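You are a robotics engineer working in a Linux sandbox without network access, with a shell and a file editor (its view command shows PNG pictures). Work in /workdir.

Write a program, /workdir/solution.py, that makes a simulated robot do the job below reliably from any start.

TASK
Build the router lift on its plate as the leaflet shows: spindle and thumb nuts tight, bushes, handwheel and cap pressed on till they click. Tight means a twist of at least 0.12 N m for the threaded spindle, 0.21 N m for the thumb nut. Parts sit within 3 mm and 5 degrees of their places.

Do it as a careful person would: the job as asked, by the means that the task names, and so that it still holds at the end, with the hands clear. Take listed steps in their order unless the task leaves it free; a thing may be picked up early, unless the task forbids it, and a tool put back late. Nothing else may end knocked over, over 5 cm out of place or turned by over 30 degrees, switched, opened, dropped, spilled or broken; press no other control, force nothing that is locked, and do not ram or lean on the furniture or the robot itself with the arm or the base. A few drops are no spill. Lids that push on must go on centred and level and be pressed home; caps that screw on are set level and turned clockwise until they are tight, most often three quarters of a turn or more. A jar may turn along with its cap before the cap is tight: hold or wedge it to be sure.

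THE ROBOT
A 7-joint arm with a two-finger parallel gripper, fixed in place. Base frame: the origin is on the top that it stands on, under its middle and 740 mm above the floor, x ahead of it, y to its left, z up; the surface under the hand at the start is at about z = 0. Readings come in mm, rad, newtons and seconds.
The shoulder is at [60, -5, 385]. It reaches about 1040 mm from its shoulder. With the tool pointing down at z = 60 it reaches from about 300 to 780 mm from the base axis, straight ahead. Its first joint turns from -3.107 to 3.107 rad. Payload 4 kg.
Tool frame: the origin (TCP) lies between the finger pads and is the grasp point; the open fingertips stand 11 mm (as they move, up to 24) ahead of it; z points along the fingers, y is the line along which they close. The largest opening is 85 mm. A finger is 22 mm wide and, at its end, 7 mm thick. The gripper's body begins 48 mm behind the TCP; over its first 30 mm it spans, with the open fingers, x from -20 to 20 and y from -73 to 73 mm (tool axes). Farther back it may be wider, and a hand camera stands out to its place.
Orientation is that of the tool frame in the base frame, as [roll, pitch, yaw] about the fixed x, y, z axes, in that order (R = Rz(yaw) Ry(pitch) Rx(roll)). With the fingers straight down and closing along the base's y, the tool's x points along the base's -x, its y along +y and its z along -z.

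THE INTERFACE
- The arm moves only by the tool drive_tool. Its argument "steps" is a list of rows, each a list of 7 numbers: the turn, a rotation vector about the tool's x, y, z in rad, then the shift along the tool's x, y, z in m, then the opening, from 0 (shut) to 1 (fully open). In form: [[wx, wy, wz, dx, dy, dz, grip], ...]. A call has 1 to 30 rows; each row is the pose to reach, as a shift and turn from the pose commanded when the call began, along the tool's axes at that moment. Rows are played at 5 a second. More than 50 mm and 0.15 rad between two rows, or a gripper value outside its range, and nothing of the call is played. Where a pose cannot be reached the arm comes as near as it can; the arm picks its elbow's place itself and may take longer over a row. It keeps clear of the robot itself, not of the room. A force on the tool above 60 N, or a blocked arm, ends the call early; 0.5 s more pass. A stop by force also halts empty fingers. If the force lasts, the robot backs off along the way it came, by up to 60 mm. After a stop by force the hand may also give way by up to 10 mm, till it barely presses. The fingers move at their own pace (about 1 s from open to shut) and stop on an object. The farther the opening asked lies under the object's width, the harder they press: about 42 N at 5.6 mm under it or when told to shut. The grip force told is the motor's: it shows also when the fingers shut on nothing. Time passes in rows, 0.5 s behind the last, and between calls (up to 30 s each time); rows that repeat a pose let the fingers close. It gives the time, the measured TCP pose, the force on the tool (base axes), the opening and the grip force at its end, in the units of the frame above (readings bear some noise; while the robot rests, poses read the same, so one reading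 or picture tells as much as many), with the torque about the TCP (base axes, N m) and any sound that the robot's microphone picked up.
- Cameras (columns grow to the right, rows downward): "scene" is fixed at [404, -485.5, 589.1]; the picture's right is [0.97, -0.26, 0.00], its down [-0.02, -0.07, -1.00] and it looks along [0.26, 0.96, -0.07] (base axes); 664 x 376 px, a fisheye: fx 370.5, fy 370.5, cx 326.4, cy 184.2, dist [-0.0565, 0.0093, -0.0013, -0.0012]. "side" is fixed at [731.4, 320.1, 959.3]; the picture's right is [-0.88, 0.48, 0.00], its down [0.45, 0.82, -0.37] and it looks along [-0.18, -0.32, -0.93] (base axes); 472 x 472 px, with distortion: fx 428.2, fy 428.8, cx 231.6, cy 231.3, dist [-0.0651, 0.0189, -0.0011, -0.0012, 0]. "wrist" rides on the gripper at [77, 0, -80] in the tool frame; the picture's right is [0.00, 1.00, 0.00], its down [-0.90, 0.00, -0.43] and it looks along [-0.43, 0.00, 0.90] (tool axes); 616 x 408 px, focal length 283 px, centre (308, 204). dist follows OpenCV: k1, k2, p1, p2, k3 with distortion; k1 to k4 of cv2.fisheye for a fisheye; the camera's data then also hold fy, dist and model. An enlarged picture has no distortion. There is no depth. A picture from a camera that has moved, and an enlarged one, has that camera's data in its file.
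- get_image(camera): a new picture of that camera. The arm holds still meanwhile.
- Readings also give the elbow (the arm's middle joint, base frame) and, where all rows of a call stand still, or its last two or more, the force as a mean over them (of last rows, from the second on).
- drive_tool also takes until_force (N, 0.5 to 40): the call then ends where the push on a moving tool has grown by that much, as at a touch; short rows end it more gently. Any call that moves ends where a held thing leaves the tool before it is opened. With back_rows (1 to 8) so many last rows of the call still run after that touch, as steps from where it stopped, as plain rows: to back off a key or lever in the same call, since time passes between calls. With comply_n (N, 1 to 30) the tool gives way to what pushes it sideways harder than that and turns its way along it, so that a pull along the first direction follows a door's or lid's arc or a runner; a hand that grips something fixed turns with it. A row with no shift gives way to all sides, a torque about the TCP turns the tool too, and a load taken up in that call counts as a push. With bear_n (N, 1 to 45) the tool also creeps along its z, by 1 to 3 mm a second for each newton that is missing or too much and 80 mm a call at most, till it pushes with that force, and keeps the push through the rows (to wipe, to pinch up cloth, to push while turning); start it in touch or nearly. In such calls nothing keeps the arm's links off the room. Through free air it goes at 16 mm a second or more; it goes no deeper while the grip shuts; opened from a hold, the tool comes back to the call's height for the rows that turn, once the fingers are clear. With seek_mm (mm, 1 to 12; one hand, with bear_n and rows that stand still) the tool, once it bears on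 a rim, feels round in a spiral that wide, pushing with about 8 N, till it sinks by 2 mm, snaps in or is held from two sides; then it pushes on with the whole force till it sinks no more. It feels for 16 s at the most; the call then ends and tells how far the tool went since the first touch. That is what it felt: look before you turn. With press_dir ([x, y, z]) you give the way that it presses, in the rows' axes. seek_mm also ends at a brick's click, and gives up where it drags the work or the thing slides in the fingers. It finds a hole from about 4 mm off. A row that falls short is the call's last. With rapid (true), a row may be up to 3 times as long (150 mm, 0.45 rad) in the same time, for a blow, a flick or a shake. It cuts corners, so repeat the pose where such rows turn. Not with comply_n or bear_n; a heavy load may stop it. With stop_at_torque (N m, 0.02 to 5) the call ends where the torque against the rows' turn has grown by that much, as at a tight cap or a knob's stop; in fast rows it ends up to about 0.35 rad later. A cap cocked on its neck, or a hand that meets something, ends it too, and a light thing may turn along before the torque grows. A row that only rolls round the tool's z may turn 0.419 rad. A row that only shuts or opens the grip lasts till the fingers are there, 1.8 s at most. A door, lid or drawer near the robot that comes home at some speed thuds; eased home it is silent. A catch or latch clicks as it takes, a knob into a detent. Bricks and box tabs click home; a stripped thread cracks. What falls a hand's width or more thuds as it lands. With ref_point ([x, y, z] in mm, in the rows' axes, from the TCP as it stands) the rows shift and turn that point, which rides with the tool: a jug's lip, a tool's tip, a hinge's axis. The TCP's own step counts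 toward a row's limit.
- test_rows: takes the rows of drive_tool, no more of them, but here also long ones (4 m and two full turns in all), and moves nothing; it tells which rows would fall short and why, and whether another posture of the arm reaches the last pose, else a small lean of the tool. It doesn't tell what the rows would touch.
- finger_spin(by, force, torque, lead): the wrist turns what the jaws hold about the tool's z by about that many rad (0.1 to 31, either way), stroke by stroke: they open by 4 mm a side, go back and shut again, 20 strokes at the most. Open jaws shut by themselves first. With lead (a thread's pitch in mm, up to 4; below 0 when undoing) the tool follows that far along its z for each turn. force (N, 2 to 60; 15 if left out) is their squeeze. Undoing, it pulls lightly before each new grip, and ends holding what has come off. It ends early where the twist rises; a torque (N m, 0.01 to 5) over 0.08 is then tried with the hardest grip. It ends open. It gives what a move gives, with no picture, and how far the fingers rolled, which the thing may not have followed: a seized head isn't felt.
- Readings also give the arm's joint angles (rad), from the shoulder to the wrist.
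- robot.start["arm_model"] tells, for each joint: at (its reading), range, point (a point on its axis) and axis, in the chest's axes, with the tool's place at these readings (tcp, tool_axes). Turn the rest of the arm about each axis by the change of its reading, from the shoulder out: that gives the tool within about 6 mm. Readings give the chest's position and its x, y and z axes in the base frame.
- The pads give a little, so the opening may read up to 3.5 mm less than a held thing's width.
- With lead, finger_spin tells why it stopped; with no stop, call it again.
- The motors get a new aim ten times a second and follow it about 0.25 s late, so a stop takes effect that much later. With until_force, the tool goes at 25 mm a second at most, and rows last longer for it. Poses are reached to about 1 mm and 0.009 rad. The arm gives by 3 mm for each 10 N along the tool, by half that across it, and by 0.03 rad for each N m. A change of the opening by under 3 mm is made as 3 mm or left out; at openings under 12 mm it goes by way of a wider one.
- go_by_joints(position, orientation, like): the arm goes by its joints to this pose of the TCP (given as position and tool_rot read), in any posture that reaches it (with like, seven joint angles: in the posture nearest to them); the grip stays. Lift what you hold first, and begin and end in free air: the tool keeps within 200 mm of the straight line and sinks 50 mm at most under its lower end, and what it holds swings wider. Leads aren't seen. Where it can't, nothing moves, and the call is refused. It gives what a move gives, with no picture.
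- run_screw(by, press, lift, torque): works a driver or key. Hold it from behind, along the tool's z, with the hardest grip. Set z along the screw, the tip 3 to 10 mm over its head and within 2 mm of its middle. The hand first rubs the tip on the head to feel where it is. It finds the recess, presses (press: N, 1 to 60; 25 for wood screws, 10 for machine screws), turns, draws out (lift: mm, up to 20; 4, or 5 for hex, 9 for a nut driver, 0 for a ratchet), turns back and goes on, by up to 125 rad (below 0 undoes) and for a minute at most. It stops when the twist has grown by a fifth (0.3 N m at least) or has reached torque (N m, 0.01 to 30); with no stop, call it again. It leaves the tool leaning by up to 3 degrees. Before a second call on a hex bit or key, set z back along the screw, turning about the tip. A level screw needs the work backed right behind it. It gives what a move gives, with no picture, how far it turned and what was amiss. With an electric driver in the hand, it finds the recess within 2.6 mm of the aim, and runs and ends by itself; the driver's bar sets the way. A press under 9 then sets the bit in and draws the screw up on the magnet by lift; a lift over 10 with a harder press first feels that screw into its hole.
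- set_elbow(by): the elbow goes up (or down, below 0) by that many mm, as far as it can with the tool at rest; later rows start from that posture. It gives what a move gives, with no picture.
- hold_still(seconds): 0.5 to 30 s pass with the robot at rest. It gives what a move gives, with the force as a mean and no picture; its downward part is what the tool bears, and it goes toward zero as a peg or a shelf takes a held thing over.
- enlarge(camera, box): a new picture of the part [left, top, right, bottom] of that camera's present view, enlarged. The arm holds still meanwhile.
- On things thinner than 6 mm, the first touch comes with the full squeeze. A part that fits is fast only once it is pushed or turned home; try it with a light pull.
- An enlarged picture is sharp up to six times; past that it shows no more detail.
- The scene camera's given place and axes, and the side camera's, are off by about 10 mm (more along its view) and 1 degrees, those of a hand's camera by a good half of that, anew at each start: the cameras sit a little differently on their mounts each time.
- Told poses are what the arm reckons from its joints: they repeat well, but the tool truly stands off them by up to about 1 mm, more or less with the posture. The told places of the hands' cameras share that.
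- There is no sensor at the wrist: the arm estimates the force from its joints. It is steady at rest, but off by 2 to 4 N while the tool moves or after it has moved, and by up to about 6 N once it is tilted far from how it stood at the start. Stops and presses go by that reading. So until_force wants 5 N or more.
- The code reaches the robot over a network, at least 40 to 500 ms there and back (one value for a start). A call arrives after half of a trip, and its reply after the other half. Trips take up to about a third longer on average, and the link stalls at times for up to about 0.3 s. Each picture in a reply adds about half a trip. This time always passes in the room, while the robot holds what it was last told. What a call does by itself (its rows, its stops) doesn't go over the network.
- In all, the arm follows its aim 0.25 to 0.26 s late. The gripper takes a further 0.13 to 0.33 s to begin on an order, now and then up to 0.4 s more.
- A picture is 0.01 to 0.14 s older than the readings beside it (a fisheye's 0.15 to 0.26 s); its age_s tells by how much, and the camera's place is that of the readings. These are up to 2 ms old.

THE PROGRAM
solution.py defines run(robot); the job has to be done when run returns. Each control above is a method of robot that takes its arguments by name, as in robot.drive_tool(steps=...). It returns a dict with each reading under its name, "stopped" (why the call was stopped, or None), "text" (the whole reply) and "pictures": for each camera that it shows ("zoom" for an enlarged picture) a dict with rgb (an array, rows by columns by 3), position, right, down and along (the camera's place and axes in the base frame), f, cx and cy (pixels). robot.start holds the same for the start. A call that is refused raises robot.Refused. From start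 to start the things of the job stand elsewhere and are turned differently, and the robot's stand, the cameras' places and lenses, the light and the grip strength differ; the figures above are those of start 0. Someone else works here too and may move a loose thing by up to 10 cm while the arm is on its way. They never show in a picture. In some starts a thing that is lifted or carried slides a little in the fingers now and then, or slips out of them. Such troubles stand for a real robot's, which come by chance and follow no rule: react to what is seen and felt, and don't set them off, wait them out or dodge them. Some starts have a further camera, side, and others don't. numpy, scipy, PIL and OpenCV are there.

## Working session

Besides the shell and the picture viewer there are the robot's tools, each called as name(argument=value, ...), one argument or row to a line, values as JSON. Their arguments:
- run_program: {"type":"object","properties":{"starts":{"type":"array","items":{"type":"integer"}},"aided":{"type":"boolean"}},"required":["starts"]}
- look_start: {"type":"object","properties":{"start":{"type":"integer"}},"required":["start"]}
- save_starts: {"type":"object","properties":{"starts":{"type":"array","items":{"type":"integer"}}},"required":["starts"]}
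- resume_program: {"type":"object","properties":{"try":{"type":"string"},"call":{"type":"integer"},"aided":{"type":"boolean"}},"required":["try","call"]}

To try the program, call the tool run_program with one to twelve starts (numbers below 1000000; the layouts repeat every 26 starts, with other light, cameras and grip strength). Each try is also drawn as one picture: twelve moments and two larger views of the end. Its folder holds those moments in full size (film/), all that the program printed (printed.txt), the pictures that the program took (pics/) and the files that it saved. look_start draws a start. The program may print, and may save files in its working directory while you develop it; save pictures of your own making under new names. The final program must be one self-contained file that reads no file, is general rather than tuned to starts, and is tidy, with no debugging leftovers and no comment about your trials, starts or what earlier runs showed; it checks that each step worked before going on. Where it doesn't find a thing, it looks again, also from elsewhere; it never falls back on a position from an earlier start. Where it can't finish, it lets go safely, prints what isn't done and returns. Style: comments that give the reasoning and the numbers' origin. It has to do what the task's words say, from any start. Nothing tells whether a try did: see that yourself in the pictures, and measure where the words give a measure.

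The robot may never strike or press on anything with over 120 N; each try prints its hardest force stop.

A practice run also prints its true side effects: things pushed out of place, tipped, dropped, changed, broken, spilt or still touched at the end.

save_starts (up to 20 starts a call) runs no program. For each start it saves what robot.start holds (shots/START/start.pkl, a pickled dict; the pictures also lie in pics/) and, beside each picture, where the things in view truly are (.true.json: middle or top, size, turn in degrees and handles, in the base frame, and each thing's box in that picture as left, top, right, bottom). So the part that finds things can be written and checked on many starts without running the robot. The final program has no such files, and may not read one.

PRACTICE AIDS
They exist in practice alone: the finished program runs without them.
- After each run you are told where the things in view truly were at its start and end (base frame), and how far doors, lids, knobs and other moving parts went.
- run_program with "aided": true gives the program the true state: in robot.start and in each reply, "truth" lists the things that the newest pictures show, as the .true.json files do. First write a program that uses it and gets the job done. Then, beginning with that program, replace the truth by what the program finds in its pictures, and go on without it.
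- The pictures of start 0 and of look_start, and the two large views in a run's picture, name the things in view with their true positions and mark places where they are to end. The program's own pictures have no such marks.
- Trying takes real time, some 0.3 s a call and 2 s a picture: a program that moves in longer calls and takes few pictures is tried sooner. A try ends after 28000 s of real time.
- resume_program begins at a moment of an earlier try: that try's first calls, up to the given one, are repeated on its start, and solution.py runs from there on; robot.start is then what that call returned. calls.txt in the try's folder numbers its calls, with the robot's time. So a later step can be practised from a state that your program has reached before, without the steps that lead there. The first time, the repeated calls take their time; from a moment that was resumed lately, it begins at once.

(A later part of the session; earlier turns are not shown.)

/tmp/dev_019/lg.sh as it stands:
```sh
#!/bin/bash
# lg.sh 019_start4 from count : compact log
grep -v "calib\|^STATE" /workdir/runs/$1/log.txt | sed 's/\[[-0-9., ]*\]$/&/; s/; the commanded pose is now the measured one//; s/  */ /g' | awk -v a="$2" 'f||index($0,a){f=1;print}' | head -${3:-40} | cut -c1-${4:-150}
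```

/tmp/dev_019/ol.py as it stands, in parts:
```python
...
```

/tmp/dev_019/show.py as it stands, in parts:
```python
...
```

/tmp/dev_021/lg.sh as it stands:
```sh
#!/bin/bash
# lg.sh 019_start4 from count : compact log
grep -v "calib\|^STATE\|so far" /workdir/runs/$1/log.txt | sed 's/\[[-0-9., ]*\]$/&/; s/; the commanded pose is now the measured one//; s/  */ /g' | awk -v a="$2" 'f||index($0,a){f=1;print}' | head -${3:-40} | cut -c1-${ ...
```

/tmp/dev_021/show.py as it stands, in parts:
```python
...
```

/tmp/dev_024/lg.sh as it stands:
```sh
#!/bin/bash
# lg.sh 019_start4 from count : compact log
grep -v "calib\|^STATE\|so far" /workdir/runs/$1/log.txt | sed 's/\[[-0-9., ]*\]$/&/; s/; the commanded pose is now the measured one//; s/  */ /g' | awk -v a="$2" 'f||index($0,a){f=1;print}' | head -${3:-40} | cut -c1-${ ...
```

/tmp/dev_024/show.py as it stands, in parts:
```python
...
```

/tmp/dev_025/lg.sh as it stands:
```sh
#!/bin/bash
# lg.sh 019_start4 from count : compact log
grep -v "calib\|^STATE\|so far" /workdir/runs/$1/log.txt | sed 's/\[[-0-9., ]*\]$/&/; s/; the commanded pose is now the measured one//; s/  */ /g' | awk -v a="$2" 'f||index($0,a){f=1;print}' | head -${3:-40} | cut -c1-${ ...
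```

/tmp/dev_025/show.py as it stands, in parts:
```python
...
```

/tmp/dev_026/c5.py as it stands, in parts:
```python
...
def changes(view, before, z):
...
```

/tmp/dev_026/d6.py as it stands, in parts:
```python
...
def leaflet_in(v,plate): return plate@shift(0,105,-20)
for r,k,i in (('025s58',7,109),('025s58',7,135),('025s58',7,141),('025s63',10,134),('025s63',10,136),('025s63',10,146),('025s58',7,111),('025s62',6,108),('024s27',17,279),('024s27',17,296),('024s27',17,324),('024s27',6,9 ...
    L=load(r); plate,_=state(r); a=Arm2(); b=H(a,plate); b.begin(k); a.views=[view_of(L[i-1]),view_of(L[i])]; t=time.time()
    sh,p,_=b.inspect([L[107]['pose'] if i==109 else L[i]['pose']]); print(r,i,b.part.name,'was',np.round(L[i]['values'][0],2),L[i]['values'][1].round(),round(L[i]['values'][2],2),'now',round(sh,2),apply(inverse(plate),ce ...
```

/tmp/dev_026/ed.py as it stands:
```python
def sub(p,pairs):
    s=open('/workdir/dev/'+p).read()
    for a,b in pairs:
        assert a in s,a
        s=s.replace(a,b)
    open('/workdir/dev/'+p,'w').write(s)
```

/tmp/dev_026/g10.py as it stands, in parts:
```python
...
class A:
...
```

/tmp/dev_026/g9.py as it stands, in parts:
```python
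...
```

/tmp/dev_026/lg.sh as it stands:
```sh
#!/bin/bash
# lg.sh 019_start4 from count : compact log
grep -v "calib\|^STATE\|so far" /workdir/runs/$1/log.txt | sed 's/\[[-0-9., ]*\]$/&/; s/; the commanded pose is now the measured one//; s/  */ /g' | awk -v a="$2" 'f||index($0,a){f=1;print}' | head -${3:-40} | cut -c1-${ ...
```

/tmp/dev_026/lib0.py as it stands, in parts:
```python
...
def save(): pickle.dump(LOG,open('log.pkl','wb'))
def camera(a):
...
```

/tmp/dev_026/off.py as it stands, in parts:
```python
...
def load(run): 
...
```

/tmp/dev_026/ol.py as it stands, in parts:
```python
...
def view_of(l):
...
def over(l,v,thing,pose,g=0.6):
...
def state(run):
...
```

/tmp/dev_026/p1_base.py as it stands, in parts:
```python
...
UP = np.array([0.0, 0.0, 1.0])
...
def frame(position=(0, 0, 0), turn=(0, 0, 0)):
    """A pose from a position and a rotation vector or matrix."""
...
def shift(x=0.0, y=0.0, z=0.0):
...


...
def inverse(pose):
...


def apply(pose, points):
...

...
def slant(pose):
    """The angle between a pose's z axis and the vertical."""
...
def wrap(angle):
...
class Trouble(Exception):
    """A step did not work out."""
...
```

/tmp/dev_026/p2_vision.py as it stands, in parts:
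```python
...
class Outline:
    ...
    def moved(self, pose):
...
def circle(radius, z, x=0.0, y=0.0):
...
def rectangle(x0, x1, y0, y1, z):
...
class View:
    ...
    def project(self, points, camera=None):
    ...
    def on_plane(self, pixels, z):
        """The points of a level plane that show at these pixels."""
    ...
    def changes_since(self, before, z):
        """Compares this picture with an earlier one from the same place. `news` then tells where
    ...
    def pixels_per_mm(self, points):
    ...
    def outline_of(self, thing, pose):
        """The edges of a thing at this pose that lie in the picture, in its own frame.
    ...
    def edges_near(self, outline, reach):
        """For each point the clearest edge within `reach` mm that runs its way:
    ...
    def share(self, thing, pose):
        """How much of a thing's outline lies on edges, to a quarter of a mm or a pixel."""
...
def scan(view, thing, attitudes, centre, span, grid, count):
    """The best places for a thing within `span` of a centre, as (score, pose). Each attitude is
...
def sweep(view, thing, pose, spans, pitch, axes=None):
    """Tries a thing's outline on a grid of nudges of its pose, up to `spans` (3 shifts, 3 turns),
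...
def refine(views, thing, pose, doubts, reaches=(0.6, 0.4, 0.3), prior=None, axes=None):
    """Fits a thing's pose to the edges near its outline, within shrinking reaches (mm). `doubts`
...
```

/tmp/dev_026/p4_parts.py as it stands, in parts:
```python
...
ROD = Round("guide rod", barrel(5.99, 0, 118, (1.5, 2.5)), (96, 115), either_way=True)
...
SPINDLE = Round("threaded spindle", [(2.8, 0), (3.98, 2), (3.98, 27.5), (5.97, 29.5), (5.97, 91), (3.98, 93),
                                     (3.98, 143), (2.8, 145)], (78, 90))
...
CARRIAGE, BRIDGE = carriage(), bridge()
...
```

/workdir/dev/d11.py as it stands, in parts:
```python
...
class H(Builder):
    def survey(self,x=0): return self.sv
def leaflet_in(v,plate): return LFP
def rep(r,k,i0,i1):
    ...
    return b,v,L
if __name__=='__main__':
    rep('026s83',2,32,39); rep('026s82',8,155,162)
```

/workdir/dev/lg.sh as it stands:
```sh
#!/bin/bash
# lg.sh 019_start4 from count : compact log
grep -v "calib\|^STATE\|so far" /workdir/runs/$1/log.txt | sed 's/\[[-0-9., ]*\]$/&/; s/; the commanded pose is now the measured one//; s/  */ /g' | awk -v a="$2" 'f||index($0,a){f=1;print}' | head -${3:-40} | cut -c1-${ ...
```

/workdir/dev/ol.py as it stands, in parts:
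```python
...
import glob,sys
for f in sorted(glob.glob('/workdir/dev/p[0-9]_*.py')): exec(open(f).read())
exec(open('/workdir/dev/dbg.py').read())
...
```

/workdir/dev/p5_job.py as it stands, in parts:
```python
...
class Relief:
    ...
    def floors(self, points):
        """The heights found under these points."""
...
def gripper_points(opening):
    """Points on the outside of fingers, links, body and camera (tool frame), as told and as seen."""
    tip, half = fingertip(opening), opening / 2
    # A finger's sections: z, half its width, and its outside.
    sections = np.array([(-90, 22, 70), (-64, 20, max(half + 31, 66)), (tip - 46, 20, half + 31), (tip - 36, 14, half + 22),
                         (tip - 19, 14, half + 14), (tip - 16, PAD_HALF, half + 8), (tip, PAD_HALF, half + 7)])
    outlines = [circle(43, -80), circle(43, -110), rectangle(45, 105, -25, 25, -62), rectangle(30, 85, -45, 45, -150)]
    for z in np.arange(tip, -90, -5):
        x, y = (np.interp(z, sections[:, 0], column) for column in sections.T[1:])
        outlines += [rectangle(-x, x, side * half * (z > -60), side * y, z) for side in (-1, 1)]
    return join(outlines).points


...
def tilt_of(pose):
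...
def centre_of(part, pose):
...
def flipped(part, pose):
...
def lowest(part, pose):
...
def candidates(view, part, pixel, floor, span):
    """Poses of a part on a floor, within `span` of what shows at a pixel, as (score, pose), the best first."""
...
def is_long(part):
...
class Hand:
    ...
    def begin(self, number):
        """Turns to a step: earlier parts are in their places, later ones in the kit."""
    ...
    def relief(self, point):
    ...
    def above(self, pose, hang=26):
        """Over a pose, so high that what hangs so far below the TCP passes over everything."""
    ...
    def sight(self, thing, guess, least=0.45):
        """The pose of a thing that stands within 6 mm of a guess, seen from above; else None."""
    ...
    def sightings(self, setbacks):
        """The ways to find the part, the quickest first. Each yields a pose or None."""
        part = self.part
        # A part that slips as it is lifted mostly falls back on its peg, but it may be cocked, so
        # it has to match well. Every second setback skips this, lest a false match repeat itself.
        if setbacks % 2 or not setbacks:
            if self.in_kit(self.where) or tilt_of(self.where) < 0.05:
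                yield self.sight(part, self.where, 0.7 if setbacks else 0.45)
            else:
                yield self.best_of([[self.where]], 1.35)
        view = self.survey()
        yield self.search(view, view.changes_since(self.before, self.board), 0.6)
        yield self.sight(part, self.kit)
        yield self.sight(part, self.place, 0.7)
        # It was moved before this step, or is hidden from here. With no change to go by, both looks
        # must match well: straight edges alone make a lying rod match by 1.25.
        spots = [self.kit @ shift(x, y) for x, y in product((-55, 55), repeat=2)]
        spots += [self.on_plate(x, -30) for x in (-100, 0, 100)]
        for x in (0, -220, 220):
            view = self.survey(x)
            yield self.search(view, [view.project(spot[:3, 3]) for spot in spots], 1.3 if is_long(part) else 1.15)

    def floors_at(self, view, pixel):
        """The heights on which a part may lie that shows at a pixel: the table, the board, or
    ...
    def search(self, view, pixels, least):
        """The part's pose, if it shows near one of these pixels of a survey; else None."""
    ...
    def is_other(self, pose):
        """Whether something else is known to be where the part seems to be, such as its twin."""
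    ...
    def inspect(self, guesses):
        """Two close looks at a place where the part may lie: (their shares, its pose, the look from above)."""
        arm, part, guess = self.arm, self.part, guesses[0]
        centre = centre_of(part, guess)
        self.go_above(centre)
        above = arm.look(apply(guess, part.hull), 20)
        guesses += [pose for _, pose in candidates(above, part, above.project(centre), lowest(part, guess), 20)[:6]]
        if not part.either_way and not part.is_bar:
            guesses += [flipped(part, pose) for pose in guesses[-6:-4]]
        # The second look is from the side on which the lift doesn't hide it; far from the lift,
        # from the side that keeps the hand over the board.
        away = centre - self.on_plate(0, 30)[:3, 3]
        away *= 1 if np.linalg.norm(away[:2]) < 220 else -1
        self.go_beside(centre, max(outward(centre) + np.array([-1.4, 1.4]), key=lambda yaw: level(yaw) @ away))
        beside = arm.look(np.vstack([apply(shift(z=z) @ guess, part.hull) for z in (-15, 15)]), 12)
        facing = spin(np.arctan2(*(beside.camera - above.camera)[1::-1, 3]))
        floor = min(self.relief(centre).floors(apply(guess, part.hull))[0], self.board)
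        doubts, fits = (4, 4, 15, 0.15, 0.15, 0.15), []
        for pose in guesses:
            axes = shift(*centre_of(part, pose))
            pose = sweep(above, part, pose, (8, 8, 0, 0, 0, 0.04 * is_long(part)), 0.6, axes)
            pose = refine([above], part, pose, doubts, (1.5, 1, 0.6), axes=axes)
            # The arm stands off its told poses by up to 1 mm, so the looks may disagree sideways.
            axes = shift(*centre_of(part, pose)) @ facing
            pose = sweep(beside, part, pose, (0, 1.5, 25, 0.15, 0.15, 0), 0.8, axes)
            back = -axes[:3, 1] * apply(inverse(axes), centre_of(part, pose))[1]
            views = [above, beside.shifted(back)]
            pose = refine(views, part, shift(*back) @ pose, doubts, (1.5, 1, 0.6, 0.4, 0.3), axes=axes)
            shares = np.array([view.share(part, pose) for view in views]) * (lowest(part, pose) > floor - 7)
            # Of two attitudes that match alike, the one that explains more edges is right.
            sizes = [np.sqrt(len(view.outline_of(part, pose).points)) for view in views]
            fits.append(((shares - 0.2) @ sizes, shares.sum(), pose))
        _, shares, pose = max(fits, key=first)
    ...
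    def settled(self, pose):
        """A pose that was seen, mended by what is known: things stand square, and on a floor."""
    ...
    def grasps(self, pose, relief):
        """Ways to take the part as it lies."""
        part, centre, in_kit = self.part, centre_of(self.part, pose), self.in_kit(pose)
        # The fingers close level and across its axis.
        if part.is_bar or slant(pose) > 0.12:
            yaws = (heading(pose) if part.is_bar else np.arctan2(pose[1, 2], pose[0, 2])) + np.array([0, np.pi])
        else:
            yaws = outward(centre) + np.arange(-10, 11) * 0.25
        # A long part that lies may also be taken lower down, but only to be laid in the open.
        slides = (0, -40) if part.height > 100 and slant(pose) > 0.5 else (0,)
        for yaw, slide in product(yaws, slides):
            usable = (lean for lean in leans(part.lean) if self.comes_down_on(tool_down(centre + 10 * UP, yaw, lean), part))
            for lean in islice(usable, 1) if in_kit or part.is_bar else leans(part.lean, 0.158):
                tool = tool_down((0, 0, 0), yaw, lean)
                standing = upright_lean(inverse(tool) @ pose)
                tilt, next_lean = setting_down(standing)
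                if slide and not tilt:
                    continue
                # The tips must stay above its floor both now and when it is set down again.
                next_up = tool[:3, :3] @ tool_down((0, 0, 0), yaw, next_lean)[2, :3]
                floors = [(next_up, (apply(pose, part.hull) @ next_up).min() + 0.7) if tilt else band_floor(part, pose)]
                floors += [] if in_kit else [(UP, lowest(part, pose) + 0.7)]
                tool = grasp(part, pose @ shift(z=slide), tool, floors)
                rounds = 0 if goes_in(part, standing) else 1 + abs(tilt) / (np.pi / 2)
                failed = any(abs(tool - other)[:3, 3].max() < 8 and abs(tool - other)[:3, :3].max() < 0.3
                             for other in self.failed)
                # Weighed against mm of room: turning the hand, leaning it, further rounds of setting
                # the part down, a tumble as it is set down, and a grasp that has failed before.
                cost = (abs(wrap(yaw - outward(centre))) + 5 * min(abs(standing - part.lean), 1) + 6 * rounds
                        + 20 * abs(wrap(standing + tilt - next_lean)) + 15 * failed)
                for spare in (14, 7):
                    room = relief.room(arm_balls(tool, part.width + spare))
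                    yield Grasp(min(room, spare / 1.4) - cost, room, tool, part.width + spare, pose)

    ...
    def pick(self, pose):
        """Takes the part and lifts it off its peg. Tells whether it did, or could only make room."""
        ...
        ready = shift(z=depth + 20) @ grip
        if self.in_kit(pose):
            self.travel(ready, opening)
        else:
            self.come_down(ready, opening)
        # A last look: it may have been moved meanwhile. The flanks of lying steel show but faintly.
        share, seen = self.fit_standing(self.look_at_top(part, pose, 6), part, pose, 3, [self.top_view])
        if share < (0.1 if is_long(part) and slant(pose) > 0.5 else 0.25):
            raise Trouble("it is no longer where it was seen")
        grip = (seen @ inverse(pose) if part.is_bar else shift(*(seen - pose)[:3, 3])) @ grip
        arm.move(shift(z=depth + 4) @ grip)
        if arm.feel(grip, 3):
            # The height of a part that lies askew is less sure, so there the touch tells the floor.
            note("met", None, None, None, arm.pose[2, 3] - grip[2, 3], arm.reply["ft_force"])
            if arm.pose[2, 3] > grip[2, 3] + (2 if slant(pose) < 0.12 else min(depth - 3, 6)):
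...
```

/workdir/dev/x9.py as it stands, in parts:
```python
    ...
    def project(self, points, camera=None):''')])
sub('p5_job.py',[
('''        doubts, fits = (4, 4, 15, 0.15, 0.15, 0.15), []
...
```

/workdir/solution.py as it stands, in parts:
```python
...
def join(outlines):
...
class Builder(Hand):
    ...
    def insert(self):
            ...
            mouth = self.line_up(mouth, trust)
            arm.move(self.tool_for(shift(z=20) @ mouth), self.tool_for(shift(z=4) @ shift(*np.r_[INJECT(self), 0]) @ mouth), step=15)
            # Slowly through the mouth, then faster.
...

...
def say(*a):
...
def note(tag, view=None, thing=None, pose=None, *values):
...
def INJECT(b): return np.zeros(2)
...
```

View /workdir/tmp/m.png

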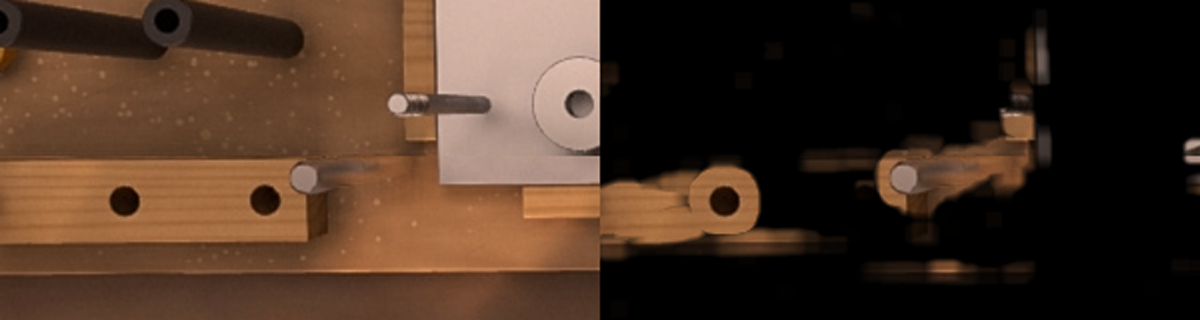

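```bash
cd /workdir/dev; grep -i -A3 "spindle" /workdir/runs/026_start82/*.txt | grep -v "log.txt\|calls.txt" | head -8; python3 show.py 1.0 026s82:163-164
```

```text
--
--
```

View /workdir/tmp/m.png

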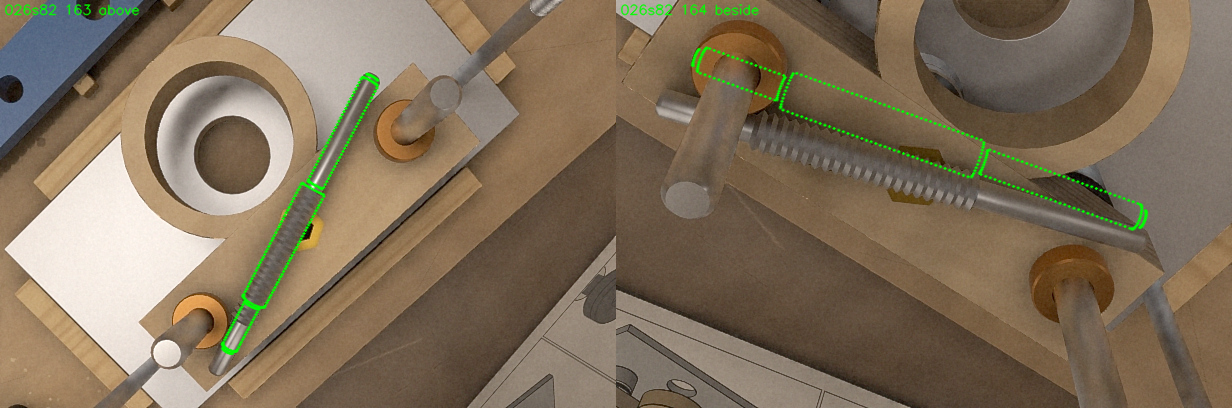

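```bash
cd /workdir/dev; cat > d13.py <<'E'
exec(open('ol.py').read())
L=load('026s82'); plate,_=state('026s82'); A,B=view_of(L[163]),view_of(L[164]); p0=L[164]['pose']
def tri(pa,pb):
    rows=[];rhs=[]
    for v,p in((A,pa),(B,pb)):
        e=v.camera[:3,3]; d=v.on_plane(np.array(p,float),0)-e; d/=np.linalg.norm(d); M=np.eye(3)-np.outer(d,d); rows.append(M); rhs.append(M@e)
    return np.linalg.lstsq(np.vstack(rows),np.concatenate(rhs),rcond=None)[0]
foot=tri((216,373),(658-616,101)); top=tri((372,76),(1148-616,243))
print(apply(inverse(plate),foot),apply(inverse(plate),top),np.linalg.norm(top-foot))
z=(top-foot)/np.linalg.norm(top-foot); x=np.cross(UP,z); x/=np.linalg.norm(x); p=frame(foot,np.c_[x,np.cross(z,x),z])
p=refine([A,B],SPINDLE,p,(4,4,4,.1,.1,0),(1.5,1,.6,.4,.3))
print(apply(inverse(plate),centre_of(SPINDLE,p)),tilt_of(p),A.share(SPINDLE,p),B.share(SPINDLE,p))
for v in (A,B):
    o=v.outline_of(SPINDLE,p); pl=o.moved(p); e,_,f=v.edges_near(pl,0.3); ok=f&(np.linalg.norm(e-v.project(pl.points),axis=1)<max(.25*v.pixels_per_mm(pl.points),.8))
    fl=abs(o.tangents[:,2])>.9; th=(o.points[:,2]>29)&(o.points[:,2]<91.5)
    print('thread flank',(fl&th).sum(),ok[fl&th].mean(),'plain flank',(fl&~th).sum(),ok[fl&~th].mean(),'rings',(~fl).sum(),ok[~fl].mean())
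cv2.imwrite('/workdir/tmp/m.png',np.hstack([over(L[163],A,SPINDLE,p),over(L[164],B,SPINDLE,p)]))
np.save('/tmp/p82.npy',p)
E
python3 d13.py
```

```text
[71.926 22.109 65.057] [-64.582 -26.065  68.17 ] 144.79201346934528
[ 3.498 -1.959 66.274] 1.5687837079561326 0.419672131147541 0.336734693877551
thread flank 82 0.12195121951219512 plain flank 100 0.67 rings 123 0.4146341463414634
thread flank 82 0.036585365853658534 plain flank 100 0.58 rings 112 0.3392857142857143
```

View /workdir/tmp/m.png

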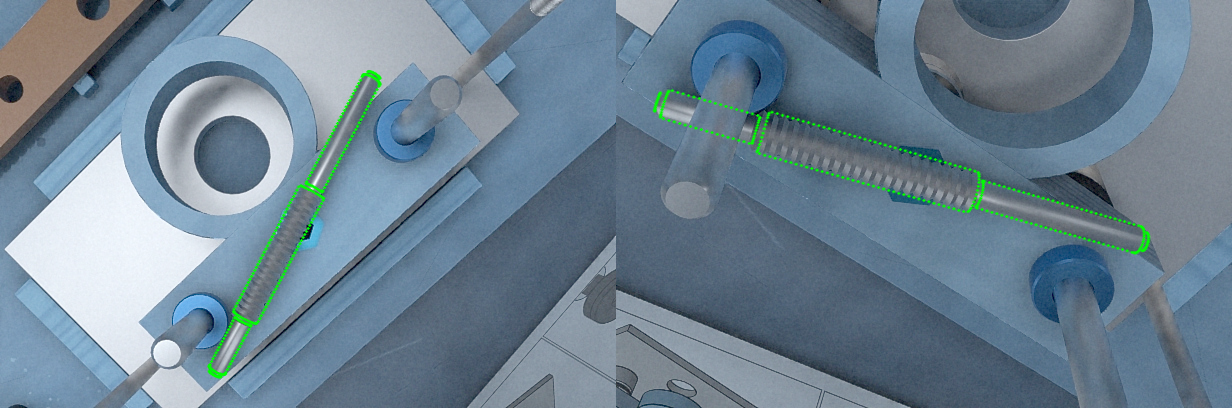

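```bash
cd /workdir/dev; sed -i "s/for r,k,i in ((/for r,k,i in (('026s82',8,164),('026s83',2,41),(/" d6.py; sed -i "s/sh,p,_=b.inspect(\[L\[107\]\['pose'\] if i==109 else L\[i\]\['pose'\]\])/sh,p,_=b.inspect([L[107]['pose'] if i==109 else L[162]['pose'] if i==164 else L[i]['pose']])/" d6.py; python3 d6.py > /tmp/d6_before.txt; cat > x10.py <<'E'
from ed import sub
sub('p5_job.py',[
("""    outlines = [circle(43, -80), circle(43, -110), rectangle(45, 105, -25, 25, -62), rectangle(30, 85, -45, 45, -150)]
""","""    # The wrist, the camera with its bracket, and the box on the side opposite to it.
    outlines = [circle(43, -80), circle(43, -110), rectangle(45, 105, -25, 25, -62), rectangle(30, 85, -45, 45, -150),
                rectangle(-61, -20, -22, 22, -84), rectangle(-61, -20, -22, 22, -105)]
"""),
("""        guesses += [pose for _, pose in candidates(above, part, above.project(centre), lowest(part, guess), 20)[:6]]
        if not part.either_way and not part.is_bar:
            guesses += [flipped(part, pose) for pose in guesses[-6:-4]]
""","""        relief = self.relief(centre)
        for floor, count in ((relief.floors(centre[None])[0], 2), (lowest(part, guess), 6)):
            guesses += [pose for _, pose in candidates(above, part, above.project(centre), floor, 20)[:count]]
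        if not part.either_way and not part.is_bar:
            guesses += [flipped(part, pose) for pose in guesses[-6:-4]]
"""),
("""        floor = min(self.relief(centre).floors(apply(guess, part.hull))[0], self.board)
""","""        floor = min(relief.floors(apply(guess, part.hull))[0], self.board)
"""),
("""        for pose in guesses:
            axes = shift(*centre_of(part, pose))
            pose = sweep(above, part, pose, (8, 8, 0, 0, 0, 0.04 * is_long(part)), 0.6, axes)
""","""        # The height is also tried near each guess alone, as a wide search may end on the lift's edges.
        for pose, span in product(guesses, (4, 25)):
            axes = shift(*centre_of(part, pose))
            pose = sweep(above, part, pose, (8, 8, 0, 0, 0, 0.04 * is_long(part)), 0.6, axes)
"""),
("(0, 1.5, 25, 0.15, 0.15, 0), 0.8, axes)","(0, 1.5, span, 0.006 * span, 0.006 * span, 0), 0.8, axes)"),
("""        yield self.search(view, view.changes_since(self.before, self.board), 0.6)
""","""        changes = view.changes_since(self.before, self.board)
        yield self.search(view, changes, 0.6)
        # A rod that has landed on its end mirrors the board, so that little but its top shows.
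        for pixel in changes[:4 * (part is ROD)]:
            top = view.on_plane(pixel, self.board + ROD.height)
            pose = self.settled(scan(view, ROD, [shift(z=-ROD.height)], top, 25, 1.0, 1)[0][1])
            if self.floors_at(view, pixel) and not self.is_other(pose):
                yield self.sight(ROD, pose, 0.7)
"""),
("""        # A long part that lies may also be taken lower down, but only to be laid in the open.
        slides = (0, -40) if part.height > 100 and slant(pose) > 0.5 else (0,)
        for yaw, slide in product(yaws, slides):
""","""        # A long part that lies may also be taken lower down, but only to be laid in the open;
        # and the bridge that has left its rests, between two of its holes.
        slides = [(0, 0, 0)] + [(0, 0, -40)] * (part.height > 100 and slant(pose) > 0.5)
        slides += [(x, 0, 0) for x in (-80, -35, 35, 80) if part is BRIDGE and not in_kit]
        for yaw, slide in product(yaws, slides):
"""),
("                if slide and not tilt:\n","                if slide[2] and not tilt:\n"),
("pose @ shift(z=slide), tool, floors)","pose @ shift(*slide), tool, floors)"),
])
E
python3 x10.py; python3 d6.py > /tmp/d6_after.txt; paste -d'\n' <(cut -c1-200 /tmp/d6_before.txt) <(sed 's/.*now/            now/' /tmp/d6_after.txt)
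```

```text
026s82 164 threaded spindle was 0.58 [ 0. -3. 44.] 1.43 now 0.57 [11. 22. 73.] 1.59 6
            now 0.77 [ 3. -2. 66.] 1.57 11
026s83 41 guide rod was 1.12 [236.  30.  21.] 1.56 now 1.12 [234.  30.  21.] 1.57 3
            now 1.13 [234.  30.  21.] 1.57 5
025s58 109 bush was 1.0 [-325. -218.   -8.] 0.03 now 1.52 [-322. -219.   15.] 3.14 2
            now 1.52 [-322. -219.   15.] 3.14 4
025s58 135 bush was 1.22 [-325. -218.   11.] 3.12 now 1.5 [-322. -219.   15.] 3.14 2
            now 1.51 [-322. -219.   15.] 3.14 4
025s58 141 bush was 1.51 [   2. -217.   11.] 1.43 now 1.67 [   2. -216.   11.] 1.43 2
            now 1.67 [   2. -216.   11.] 1.43 3
025s63 134 pillar tube was 1.08 [128.  66.  12.] 1.77 now 1.23 [128.  66.  13.] 1.37 3
            now 1.24 [128.  66.  13.] 1.77 5
025s63 136 pillar tube was 0.73 [ 88.  52. 125.] 1.57 now 0.61 [97. 57. 85.] 1.65 4
            now 0.85 [ 95.  55. 121.] 1.68 6
025s63 146 pillar tube was 1.02 [ 65.  55. 117.] 1.47 now 0.73 [ 61.  72. 151.] 1.62 4
            now 0.97 [ 54.  56. 114.] 1.47 6
025s58 111 bush was 0.51 [ -69. -127.   25.] 1.69 now 0.58 [ -78. -117.   14.] 2.05 2
            now 0.58 [ -78. -117.   14.] 2.05 4
025s62 108 bush was 0.64 [-21.  56.  66.] 1.66 now 0.53 [-10.  53.  75.] 1.19 2
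            now 0.69 [-11.  53.  80.] 1.37 4
024s27 279 thumb nut was 1.31 [149.  54.   2.] 0.01 now 1.34 [150.  53.   7.] 3.13 2
            now 1.36 [150.  53.   7.] 3.13 3
024s27 296 thumb nut was 1.46 [105.   1. 134.] 0.01 now 1.54 [106.   0. 138.] 3.11 2
            now 1.55 [106.   0. 138.] 3.11 4
024s27 324 thumb nut was 1.24 [   8. -215.    2.] 0.01 now 1.37 [   8. -216.    7.] 3.12 1
            now 1.39 [   8. -216.    7.] 3.12 3
024s27 97 bush was 1.65 [-231. -121.   15.] 3.14 now 1.65 [-231. -121.   15.] 3.14 2
            now 1.65 [-231. -121.   15.] 3.14 4
024s32 121 bush was 1.85 [-224. -130.   14.] 0.0 now 1.84 [-224. -130.   14.] 0.0 2
            now 1.84 [-224. -130.   14.] 0.0 4
024s27 378 handwheel was 1.39 [ 156. -101.   19.] 0.87 now 1.37 [ 156. -102.   19.] 0.87 3
            now 1.38 [ 156. -102.   19.] 0.87 6
024s30 106 bush was 1.56 [-331. -161.   11.] 1.44 now 1.55 [-331. -161.   11.] 1.44 2
            now 1.55 [-331. -161.   11.] 1.44 4
024s34 128 bush was 1.21 [-315. -175.   20.] 0.62 now 1.81 [-315. -176.   19.] 0.61 2
            now 1.81 [-315. -176.   19.] 0.61 4
024s35 100 bush was 1.51 [-186. -204.   14.] 0.01 now 1.68 [-186. -205.   14.] 0.01 2
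            now 1.71 [-186. -205.   14.] 0.01 4
024s34 171 threaded spindle was 0.67 [  -1. -212.    1.] 1.55 now 0.64 [  -1. -214.    5.] 1.59 5
            now 0.71 [  -1. -212.    2.] 1.55 10
```

```bash
cd /workdir/dev; cat > x11.py <<'E'
from ed import sub
sub('p5_job.py',[
("""        for floor, count in ((relief.floors(centre[None])[0], 2), (lowest(part, guess), 6)):
            guesses += [pose for _, pose in candidates(above, part, above.project(centre), floor, 20)[:count]]
""","""        level_with, resting = ([pose for _, pose in candidates(above, part, above.project(centre), floor, 20)]
                               for floor in (lowest(part, guess), relief.floors(centre[None])[0]))
        guesses += level_with[:6]
"""),
("""            guesses += [flipped(part, pose) for pose in guesses[-6:-4]]
""","""            guesses += [flipped(part, pose) for pose in level_with[:2]]
"""),
("""        # The height is also tried near each guess alone, as a wide search may end on the lift's edges.
        for pose, span in product(guesses, (4, 25)):
""","""        # A wide search for its height may end on the lift's edges, so the floor's is also tried alone.
        for pose, span in (*product(guesses, [25]), *product(resting[:2], [4])):
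"""),
("for x in (-80, -35, 35, 80) if part is BRIDGE","for x in (-70, -35, 35, 70) if part is BRIDGE"),
("""                # Weighed against mm of room: turning the hand, leaning it, further rounds of setting
                # the part down, a tumble as it is set down, and a grasp that has failed before.
""","""                # Weighed against mm of room: turning the hand, leaning it, further rounds of setting the
                # part down, a tumble as it is set down, a grasp off its middle, and one that has failed.
"""),
("+ 20 * abs(wrap(standing + tilt - next_lean)) + 15 * failed)","+ 20 * abs(wrap(standing + tilt - next_lean)) + abs(slide[0]) / 5 + 15 * failed)"),
("""            raise Trouble("it is no longer where it was seen")
""","""            if len(self.failed) == 1:
                raise Trouble("it is no longer where it was seen")
            seen = pose      # it has been found here again, so something hides it from this side
"""),
])
E
python3 x11.py; python3 d6.py > /tmp/d6_after.txt; paste -d'\n' <(cut -c1-200 /tmp/d6_before.txt) <(sed 's/.*now/            now/' /tmp/d6_after.txt) | head -24; python3 g9.py;  python3 g10.py > /tmp/g10_after.txt; diff /tmp/g10_before.txt /tmp/g10_after.txt | grep -v " s$"
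```

```text
026s82 164 threaded spindle was 0.58 [ 0. -3. 44.] 1.43 now 0.57 [11. 22. 73.] 1.59 6
            now 0.77 [ 3. -2. 66.] 1.57 10
026s83 41 guide rod was 1.12 [236.  30.  21.] 1.56 now 1.12 [234.  30.  21.] 1.57 3
            now 1.13 [234.  30.  21.] 1.57 4
025s58 109 bush was 1.0 [-325. -218.   -8.] 0.03 now 1.52 [-322. -219.   15.] 3.14 2
            now 1.52 [-322. -219.   15.] 3.14 3
025s58 135 bush was 1.22 [-325. -218.   11.] 3.12 now 1.5 [-322. -219.   15.] 3.14 2
            now 1.5 [-322. -219.   15.] 3.14 3
025s58 141 bush was 1.51 [   2. -217.   11.] 1.43 now 1.67 [   2. -216.   11.] 1.43 2
            now 1.67 [   2. -216.   11.] 1.43 3
025s63 134 pillar tube was 1.08 [128.  66.  12.] 1.77 now 1.23 [128.  66.  13.] 1.37 3
            now 1.23 [128.  66.  13.] 1.37 4
025s63 136 pillar tube was 0.73 [ 88.  52. 125.] 1.57 now 0.61 [97. 57. 85.] 1.65 4
            now 0.61 [97. 57. 85.] 1.65 5
025s63 146 pillar tube was 1.02 [ 65.  55. 117.] 1.47 now 0.73 [ 61.  72. 151.] 1.62 4
            now 0.72 [54. 66.  3.] 1.57 5
025s58 111 bush was 0.51 [ -69. -127.   25.] 1.69 now 0.58 [ -78. -117.   14.] 2.05 2
            now 0.58 [ -78. -117.   14.] 2.05 3
025s62 108 bush was 0.64 [-21.  56.  66.] 1.66 now 0.53 [-10.  53.  75.] 1.19 2
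            now 0.53 [-10.  53.  75.] 1.19 3
024s27 279 thumb nut was 1.31 [149.  54.   2.] 0.01 now 1.34 [150.  53.   7.] 3.13 2
            now 1.34 [150.  53.   7.] 3.13 2
024s27 296 thumb nut was 1.46 [105.   1. 134.] 0.01 now 1.54 [106.   0. 138.] 3.11 2
            now 1.54 [106.   0. 138.] 3.11 3
2,121d1
<     grasps [40.0, 2.0, 4.38]
<     plan [4.38, 14.0, -2.34, 0.79, 24.72]
<     come down [-311. -140.   70.] yaw -134.0 lean 0.79 open 39.0
< bush 7 (-331, -160) 1.44
<     grasps [40.0, 4.0, 18.11]
<     plan [18.11, 14.0, -1.64, 0.95, 24.81]
<     come down [-329. -131.   69.] yaw -94.0 lean 0.95 open 39.0
< bridge 11 (-3, -136) 0
<     grasps [4.0, 0.0, -9.38]
<     come down [  -3. -136.   52.] yaw -135.0 lean 0.0 open 0
<     drag [1.0, -8.0, 30.0, -2.36, 0.0, 0.0]
<     grasps [4.0, 4.0, 12.62]
<     plan [9.12, 14.0, 3.14, -0.0, 8.0]
<     come down [ -24. -157.   62.] yaw 180.0 lean -0.0 open 46
< rubber buffer 4 (-370, -200) 1.2
<     grasps [40.0, 1.0, 23.88]
<     plan [1.88, 7.0, -2.24, 0.63, 32.2]
<     come down [-358. -185.   84.] yaw -128.0 lean 0.63 open 46.84
< thumb nut 16 (-360, -200) 3.14
<     grasps [420.0, 20.0, 33.38]
<     plan [12.62, 14.0, -2.46, 0.95, 13.3]
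<     come down [-350. -192.   57.] yaw -141.0 lean 0.95 open 43.3
< thumb nut 17 (168.4, -4.8) 0
<     grasps [420.0, 18.0, 4.38]
<     plan [1.88, 7.0, -0.49, -0.16, 9.99]
<     come down [171.  -6.  59.] yaw -28.0 lean -0.16 open 36.3
< scale ring 15 (65.5, -61) 0
<     grasps [420.0, 4.0, 6.88]
<     plan [3.87, 7.0, 2.65, 0.79, 6.95]
<     come down [ 74. -65.  63.] yaw 152.0 lean 0.79 open 46.9
< pillar tube 9 (9, 101) 1.571
<     grasps [152.0, 0.0, -4.12]
<     come down [  9. 101.  32.] yaw -135.0 lean 0.0 open 0
<     drag [1.0, -11.97, 45.0, 0.0, 0.0, 0.0]
<     grasps [152.0, 2.0, 9.12]
<     plan [1.88, 7.0, -2.94, 0.16, 16.16]
<     come down [ 99. 110.  44.] yaw -169.0 lean 0.16 open 24.92
< threaded spindle 8 (-56, 120) 1.571
<     grasps [76.0, 34.0, 5.62]
<     plan [5.62, 7.0, 3.14, 0.0, 11.17]
<     come down [-44. 120.  36.] yaw 180.0 lean 0.0 open 18.939999999999998
< guide rod 2 (102, 56) 1.571
<     grasps [152.0, 20.0, 15.61]
<     plan [11.61, 14.0, -2.64, 0.0, 11.2]
<     come down [143.  78.  57.] yaw -151.0 lean 0.0 open 25.98
< thrust bearing 0 (-113, 140) 1.571
<     grasps [80.0, 14.0, 10.36]
<     plan [6.38, 7.0, -2.84, -0.31, 21.55]
<     come down [-121.  138.   52.] yaw -163.0 lean -0.31 open 32.9
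< handwheel 18 (265, -160) 0.9
<     grasps [40.0, 30.0, 49.38]
<     plan [49.38, 14.0, -2.14, 0.95, 38.33]
<     come down [ 275. -144.   93.] yaw -123.0 lean 0.95 open 69.9
< thumb nut 16 (200, -60) 3.141592653589793
<     grasps [420.0, 103.0, 20.62]
<     plan [16.11, 14.0, 1.91, 0.79, 13.27]
<     come down [203. -69.  59.] yaw 110.0 lean 0.79 open 43.3
< bush 7 (0, -215) 1.571
<     grasps [40.0, 30.0, 23.88]
<     plan [11.62, 14.0, -3.14, 0.95, 24.16]
<     come down [  30. -215.   68.] yaw -180.0 lean 0.95 open 39.0
< hub cap 19 (0, 95) 3.141592653589793
<     grasps [420.0, 0.0, -5.44]
<     come down [ 3. 94. 29.] yaw 157.0 lean -0.3 open 0
<     drag [1.0, -11.0, 165.0, 0.0, -0.3, 0.0]
<     grasps [420.0, 10.0, 6.38]
<     plan [6.38, 14.0, -1.63, 0.0, 12.27]
<     come down [165.  95.  37.] yaw -94.0 lean 0.0 open 39.96
< pillar washer 13 (150, -20) 0
<     grasps [420.0, 0.0, 2.12]
<     come down [157. -32.  37.] yaw 90.0 lean 0.9 open 0
<     drag [1.0, -4.5, 15.0, -1.18, 0.9, 0.0]
<     grasps [420.0, 5.0, 7.38]
<     plan [7.38, 14.0, 3.04, 0.63, 2.27]
<     come down [162. -34.  49.] yaw 174.0 lean 0.63 open 35.9
< pillar washer 13 (90, -60) 0
<     grasps [420.0, 47.0, 23.61]
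<     plan [10.36, 14.0, 2.44, 0.63, 2.27]
<     come down [ 95. -64.  59.] yaw 140.0 lean 0.63 open 35.9
< brass collar 12 (-100, -60) 1.571
<     grasps [40.0, 4.0, 24.86]
<     plan [14.61, 14.0, -2.14, -0.31, 20.58]
<     come down [-100.  -60.   80.] yaw -123.0 lean -0.31 open 37.9
< bush 6 (-110, -80) 1.571
<     grasps [40.0, 22.0, 22.09]
<     plan [16.12, 14.0, -1.14, 0.0, 18.0]
<     come down [-114.  -71.   79.] yaw -65.0 lean 0.0 open 39.0
< thumb nut 16 (-135, 20) 0
<     grasps [420.0, 4.0, 3.87]
<     plan [2.88, 14.0, 2.77, -0.31, 9.99]
<     come down [-138.   21.   60.] yaw 158.0 lean -0.31 open 43.3
< rubber buffer 3 (-100, -40) 0
<     grasps [420.0, 37.0, 13.86]
<     plan [10.62, 14.0, -2.15, -0.31, 6.98]
<     come down [-100.  -40.   63.] yaw -123.0 lean -0.31 open 53.84Traceback (most recent call last):
  File "/workdir/dev/g9.py", line 13, in <module>
    b.begin(k); rel=b.relief(b.kit[:3,3]); o=list(b.grasps(b.kit,rel)); free=[g for g in o if g.room>1]; g=max(free or o,key=first)
                                             ~~~~^^^^^^^^^^^^^^^^^^^^^
  File "<string>", line 484, in grasps
TypeError: can't multiply sequence by non-int of type 'numpy.bool'
Traceback (most recent call last):
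  File "/workdir/dev/g10.py", line 29, in <module>
    b.pick(p); p=b.where; print('    ->',apply(inverse(b.plate),centre_of(b.part,p)).round(0),round(time.time()-t,1),'s')
    ~~~~~~^^^
  File "<string>", line 556, in pick
  File "<string>", line 484, in grasps
TypeError: can't multiply sequence by non-int of type 'numpy.bool'
```

```bash
cd /workdir/dev; cat > x12.py <<'E'
from ed import sub
sub('p5_job.py',[
("""        slides = [(0, 0, 0)] + [(0, 0, -40)] * (part.height > 100 and slant(pose) > 0.5)
        slides += [(x, 0, 0) for x in (-70, -35, 35, 70) if part is BRIDGE and not in_kit]
""","""        slides = [(0, 0, 0)]
        if part.height > 100 and slant(pose) > 0.5:
            slides += [(0, 0, -40)]
        elif part is BRIDGE and not in_kit:
            slides += [(x, 0, 0) for x in (-70, -35, 35, 70)]
"""),
("        for pixel in changes[:4 * (part is ROD)]:\n","        for pixel in changes[:4] if part is ROD else ():\n"),
])
E
python3 x12.py; python3 g9.py;  python3 g10.py > /tmp/g10_after.txt; diff <(sed 's/ [0-9.]* s$//' /tmp/g10_before.txt) <(sed 's/ [0-9.]* s$//' /tmp/g10_after.txt)
```

```text
0:16/0/-0.00/+14 1:24/0/-0.05/+14 2:10/0/-0.15/+14 3:15/0/-0.00/+14 4:17/0/0.10/+14 5:49/-20/0.15/+14 6:12/0/0.05/+14 7:13/0/0.25/+14 8:49/-0/-0.20/+14 9:18/0/-0.00/+14 10:49/0/-0.00/+14 11:5/-51/-0.00/+7 12:45/0/-0.00/+14 13:10/14/-0.00/+14 14:10/14/-0.00/+14 15:12/-29/-0.00/+14 16:17/0/-0.00/+14 17:17/0/-0.00/+14 18:49/0/-0.00/+14 19:49/0/-0.00/+14 10
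0:16/0/-0.00/+14 1:23/0/-0.00/+14 2:10/14/-0.00/+14 3:17/0/0.10/+14 4:21/0/0.30/+14 5:49/-28/0.15/+14 6:13/0/0.25/+14 7:15/0/0.45/+14 8:49/-0/-0.00/+14 9:18/0/-0.00/+14 10:49/0/-0.00/+14 11:5/-57/-0.00/+7 12:42/0/0.05/+14 13:10/14/-0.00/+14 14:10/0/-0.00/+14 15:10/-29/-0.00/+14 16:17/0/-0.00/+14 17:17/0/-0.00/+14 18:49/0/-0.00/+14 19:49/0/-0.00/+14 11
0:16/0/-0.00/+14 1:25/0/-0.00/+14 2:10/0/-0.10/+14 3:15/0/0.05/+14 4:20/0/0.25/+14 5:49/-19/0.15/+14 6:14/0/0.20/+14 7:15/0/0.40/+14 8:49/0/-0.15/+14 9:18/0/-0.00/+14 10:49/0/-0.00/+14 11:5/-47/-0.00/+7 12:46/0/-0.00/+14 13:10/14/-0.00/+14 14:10/14/-0.00/+14 15:16/-29/-0.00/+14 16:17/0/-0.00/+14 17:17/0/-0.00/+14 18:49/0/-0.00/+14 19:49/0/-0.00/+14 11
0:16/0/-0.00/+14 1:24/0/-0.00/+14 2:9/0/-0.00/+14 3:17/0/-0.00/+14 4:20/0/0.15/+14 5:49/-30/0.15/+14 6:14/0/0.15/+14 7:13/0/0.30/+14 8:49/0/-0.00/+14 9:19/0/-0.00/+14 10:49/0/-0.00/+14 11:5/-61/-0.00/+7 12:41/0/-0.00/+14 13:10/14/-0.00/+14 14:10/0/-0.00/+14 15:16/-43/-0.00/+14 16:17/0/-0.00/+14 17:17/0/-0.00/+14 18:49/0/-0.00/+14 19:49/0/-0.00/+14 10
12,18c12,14
<     grasps [4.0, 0.0, -9.38]
<     come down [  -3. -136.   52.] yaw -135.0 lean 0.0 open 0
<     drag [1.0, -8.0, 30.0, -2.36, 0.0, 0.0]
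<     -> [ -24. -157.   13.]
<     grasps [4.0, 4.0, 12.62]
<     plan [9.12, 14.0, 3.14, -0.0, 8.0]
<     come down [ -24. -157.   62.] yaw 180.0 lean -0.0 open 46
---
>     grasps [20.0, 8.0, 21.38]
>     plan [19.36, 14.0, 3.14, -0.0, 8.0]
>     come down [ -73. -136.   62.] yaw 180.0 lean -0.0 open 46
31,33c27,29
<     grasps [420.0, 18.0, 4.38]
<     plan [1.88, 7.0, -0.49, -0.16, 9.99]
<     come down [171.  -6.  59.] yaw -28.0 lean -0.16 open 36.3
---
>     grasps [420.0, 17.0, 4.38]
>     plan [1.12, 7.0, -0.99, -0.16, 9.99]
>     come down [170.  -7.  59.] yaw -57.0 lean -0.16 open 36.3
98c94
<     grasps [420.0, 47.0, 23.61]
---
>     grasps [420.0, 44.0, 23.61]
108,109c104,105
<     grasps [40.0, 22.0, 22.09]
<     plan [16.12, 14.0, -1.14, 0.0, 18.0]
---
>     grasps [40.0, 22.0, 18.59]
>     plan [10.87, 14.0, -1.14, 0.0, 18.0]
113,115c109,111
<     grasps [420.0, 4.0, 3.87]
<     plan [2.88, 14.0, 2.77, -0.31, 9.99]
<     come down [-138.   21.   60.] yaw 158.0 lean -0.31 open 43.3
---
>     grasps [420.0, 3.0, 3.87]
>     plan [2.12, 14.0, -0.52, 0.63, 9.99]
>     come down [-141.   23.   60.] yaw -30.0 lean 0.63 open 43.3
118,120c114,116
<     grasps [420.0, 37.0, 13.86]
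<     plan [10.62, 14.0, -2.15, -0.31, 6.98]
<     come down [-100.  -40.   63.] yaw -123.0 lean -0.31 open 53.84
---
>     grasps [420.0, 29.0, 13.86]
>     plan [3.37, 7.0, -2.4, -0.31, 6.98]
>     come down [-100.  -40.   63.] yaw -137.0 lean -0.31 open 46.84
```

```bash
cd /workdir/dev; ./lg.sh 026_start84 "STEP 11" 45 170 | tail -32
```

```text
[154] c340 sight bridge 0.213 [ 1.569 6.003 -0.005]
[155] c345 search 7 [123.169 121.553 119.02 ]
[156] c349 above [1.743 1.649 1.74 1.649 1.736]
[157] c349 beside 1.743 [ 2.828 -110.924 13.859] 0.132
[158] c349 grasps 4 0 -33.562
[159] c353 drag True -2.167 45 -1.566 0.0 [1.5 0.2 1.8]
[160] c354 dragged [ 32.138 31.84 -19.267] [1.2 1. 0.5]
[161] c360 above [0.453 0.436 0.436]
[162] c360 beside 0.453 [ 2.975 -144.939 16.724] 0.121
[163] c365 search 7 [121.457 120.815 119.395]
[164] c369 above [1.686 1.696 1.686 1.693 1.696]
[165] c369 beside 1.696 [ 2.45 -111.967 13.555] 0.125
[166] c369 grasps 4 0 -32.562
[167] c373 drag True -2.206 45 -1.566 0.0 [0.9 1.2 1.4]
[168] c374 dragged [ 31.533 32.17 -19.406] [1.4 0.6 1.2]
[169] c380 above [0.432 0.432 0.436]
[170] c380 beside 0.436 [ 6.211 -144.947 15.216] 0.239
[171] c385 search 7 [120.165 119.999 115.682]
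[172] c389 above [1.774 1.767 1.77 1.77 1.764]
[173] c389 beside 1.774 [ 3.175 -111.803 13.618] 0.129
[174] c389 grasps 4 0 -32.562
[175] c393 drag True -2.505 45 -1.566 0.0 [0.7 1.5 2.8]
[176] c394 dragged [ 32.262 33.673 -20.305] [0.6 0.6 1.4]
[177] c400 above [0.28 0.436 0.446]
[178] c400 beside 0.446 [ 6.389 -145.255 17.616] 0.29
[179] c405 search 7 [119.992 119.901 117.534]
[180] c409 above [1.76 1.764 1.767 1.764 1.76 ]
[181] c409 beside 1.767 [ 3.087 -111.739 13.726] 0.125
[182] c409 grasps 4 0 -32.562
[183] c413 drag True -2.227 45 -1.566 0.0 [0.3 1. 1.3]
[184] c414 dragged [ 31.345 32.68 -19.627] [0.7 1.3 0.5]
[185] c420 above [0.419 0.426 0.432]
```

```bash
cd /workdir/dev; cat > g13.py <<'E'
src=open('g10.py').read(); exec(src[:src.index('def leaflet_in')])
for r,k,i in (('026s84',11,157),('026s82',8,None)):
    L=load(r); plate,_=state(r); lf=[l for l in L if l['tag']=='leaflet'][-1]['pose']
    def leaflet_in(v,plate): return lf
    b=H(A(),plate); b.begin(k); p=b.settled(L[i]['pose'] if i else np.load('/tmp/p82.npy'))
    try: b.pick(p)
    except Stop: print('ok')
    except Trouble as e: print(e)
E
python3 g13.py
cat > d14.py <<'E'
src=open('d11.py').read(); exec(src[:src.index("if __name__")])
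import io,contextlib
with contextlib.redirect_stdout(io.StringIO()): b,view,L=rep('026s83',2,32,39)
self=b
changes = view.changes_since(self.before, self.board)
for pixel in changes[:6]:
    top = view.on_plane(pixel, self.board + ROD.height)
    pose = self.settled(scan(view, ROD, [shift(z=-ROD.height)], top, 25, 1.0, 1)[0][1])
    print(apply(inverse(b.plate),pose[:3,3]).round(1),self.floors_at(view, pixel), self.is_other(pose))
E
python3 d14.py
```

```text
    grasps [20.0, 8.0, 11.11]
    plan [10.12, 14.0, -3.13, -0.0, 10.11]
    come down [  73. -111.   66.] yaw -179.0 lean -0.0 open 46
ok
    grasps [76.0, 24.0, 24.12]
    plan [20.86, 14.0, -2.81, 0.0, 11.18]
    come down [ -7.  -6. 117.] yaw -161.0 lean 0.0 open 25.939999999999998
ok
[207.7  32.9  25. ] [np.float64(18.742204)] False
[145.3  25.8   0. ] [np.float64(18.742204)] False
[264.1  42.5  25. ] [np.float64(18.742204)] False
[424.2  89.4   0. ] [] False
```

```bash
cd /workdir/dev; cp -r /workdir/dev /tmp/dev_027a; cat > final.py <<'E'
import glob,re,sys
s=''.join(open(f).read() for f in sorted(glob.glob('/workdir/dev/p[0-9]_*.py')))
s=''.join(l for l in s.splitlines(True) if not re.match(r'\s*(note|say)\(',l))
s=s.replace(" @ shift(*np.r_[INJECT(self), 0])","")
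assert 'INJECT' not in s and 'note(' not in s and 'say(' not in s
open(sys.argv[1] if len(sys.argv)>1 else '/workdir/solution.py','w').write(s)
compile(s,'s','exec')
for i,l in enumerate(s.splitlines(),1):
    if len(l)>120: print(i,len(l),l.strip()[:60])
print(len(s.splitlines()),'lines')
E
python3 final.py /tmp/final.py; python3 -m pyflakes /tmp/final.py 2>&1 | head; python3 -m pycodestyle --max-line-length=120 /tmp/final.py 2>&1 | head -5
```

```text
764 123 BUSH = Round("bush", barrel(8.96, 0, 20)[:2] + [(8.96, 20)] 
768 123 COLLAR = Round("brass collar", barrel(7.97, 0, 10)[:2] + [(7
830 126 LEAFLET_SLICES = [rectangle(-LEAFLET_HALF, LEAFLET_HALF, z *
885 124 sections = np.array([(-90, 22, 70), (-64, 20, max(half + 31,
1262 124 usable = (lean for lean in leans(part.lean) if self.comes_do
1311 122 or not any(relief.room(hand, path[-1]) > 6 and self.comes_do
1455 121 pose = refine(views, part, guess, np.multiply(doubts, (0.3, 
1477 125 return min(self.foot(), tips - self.part.deepest) < self.ste
1664 lines
python3.13: No module named pyflakes
python3.13: No module named pycodestyle
```

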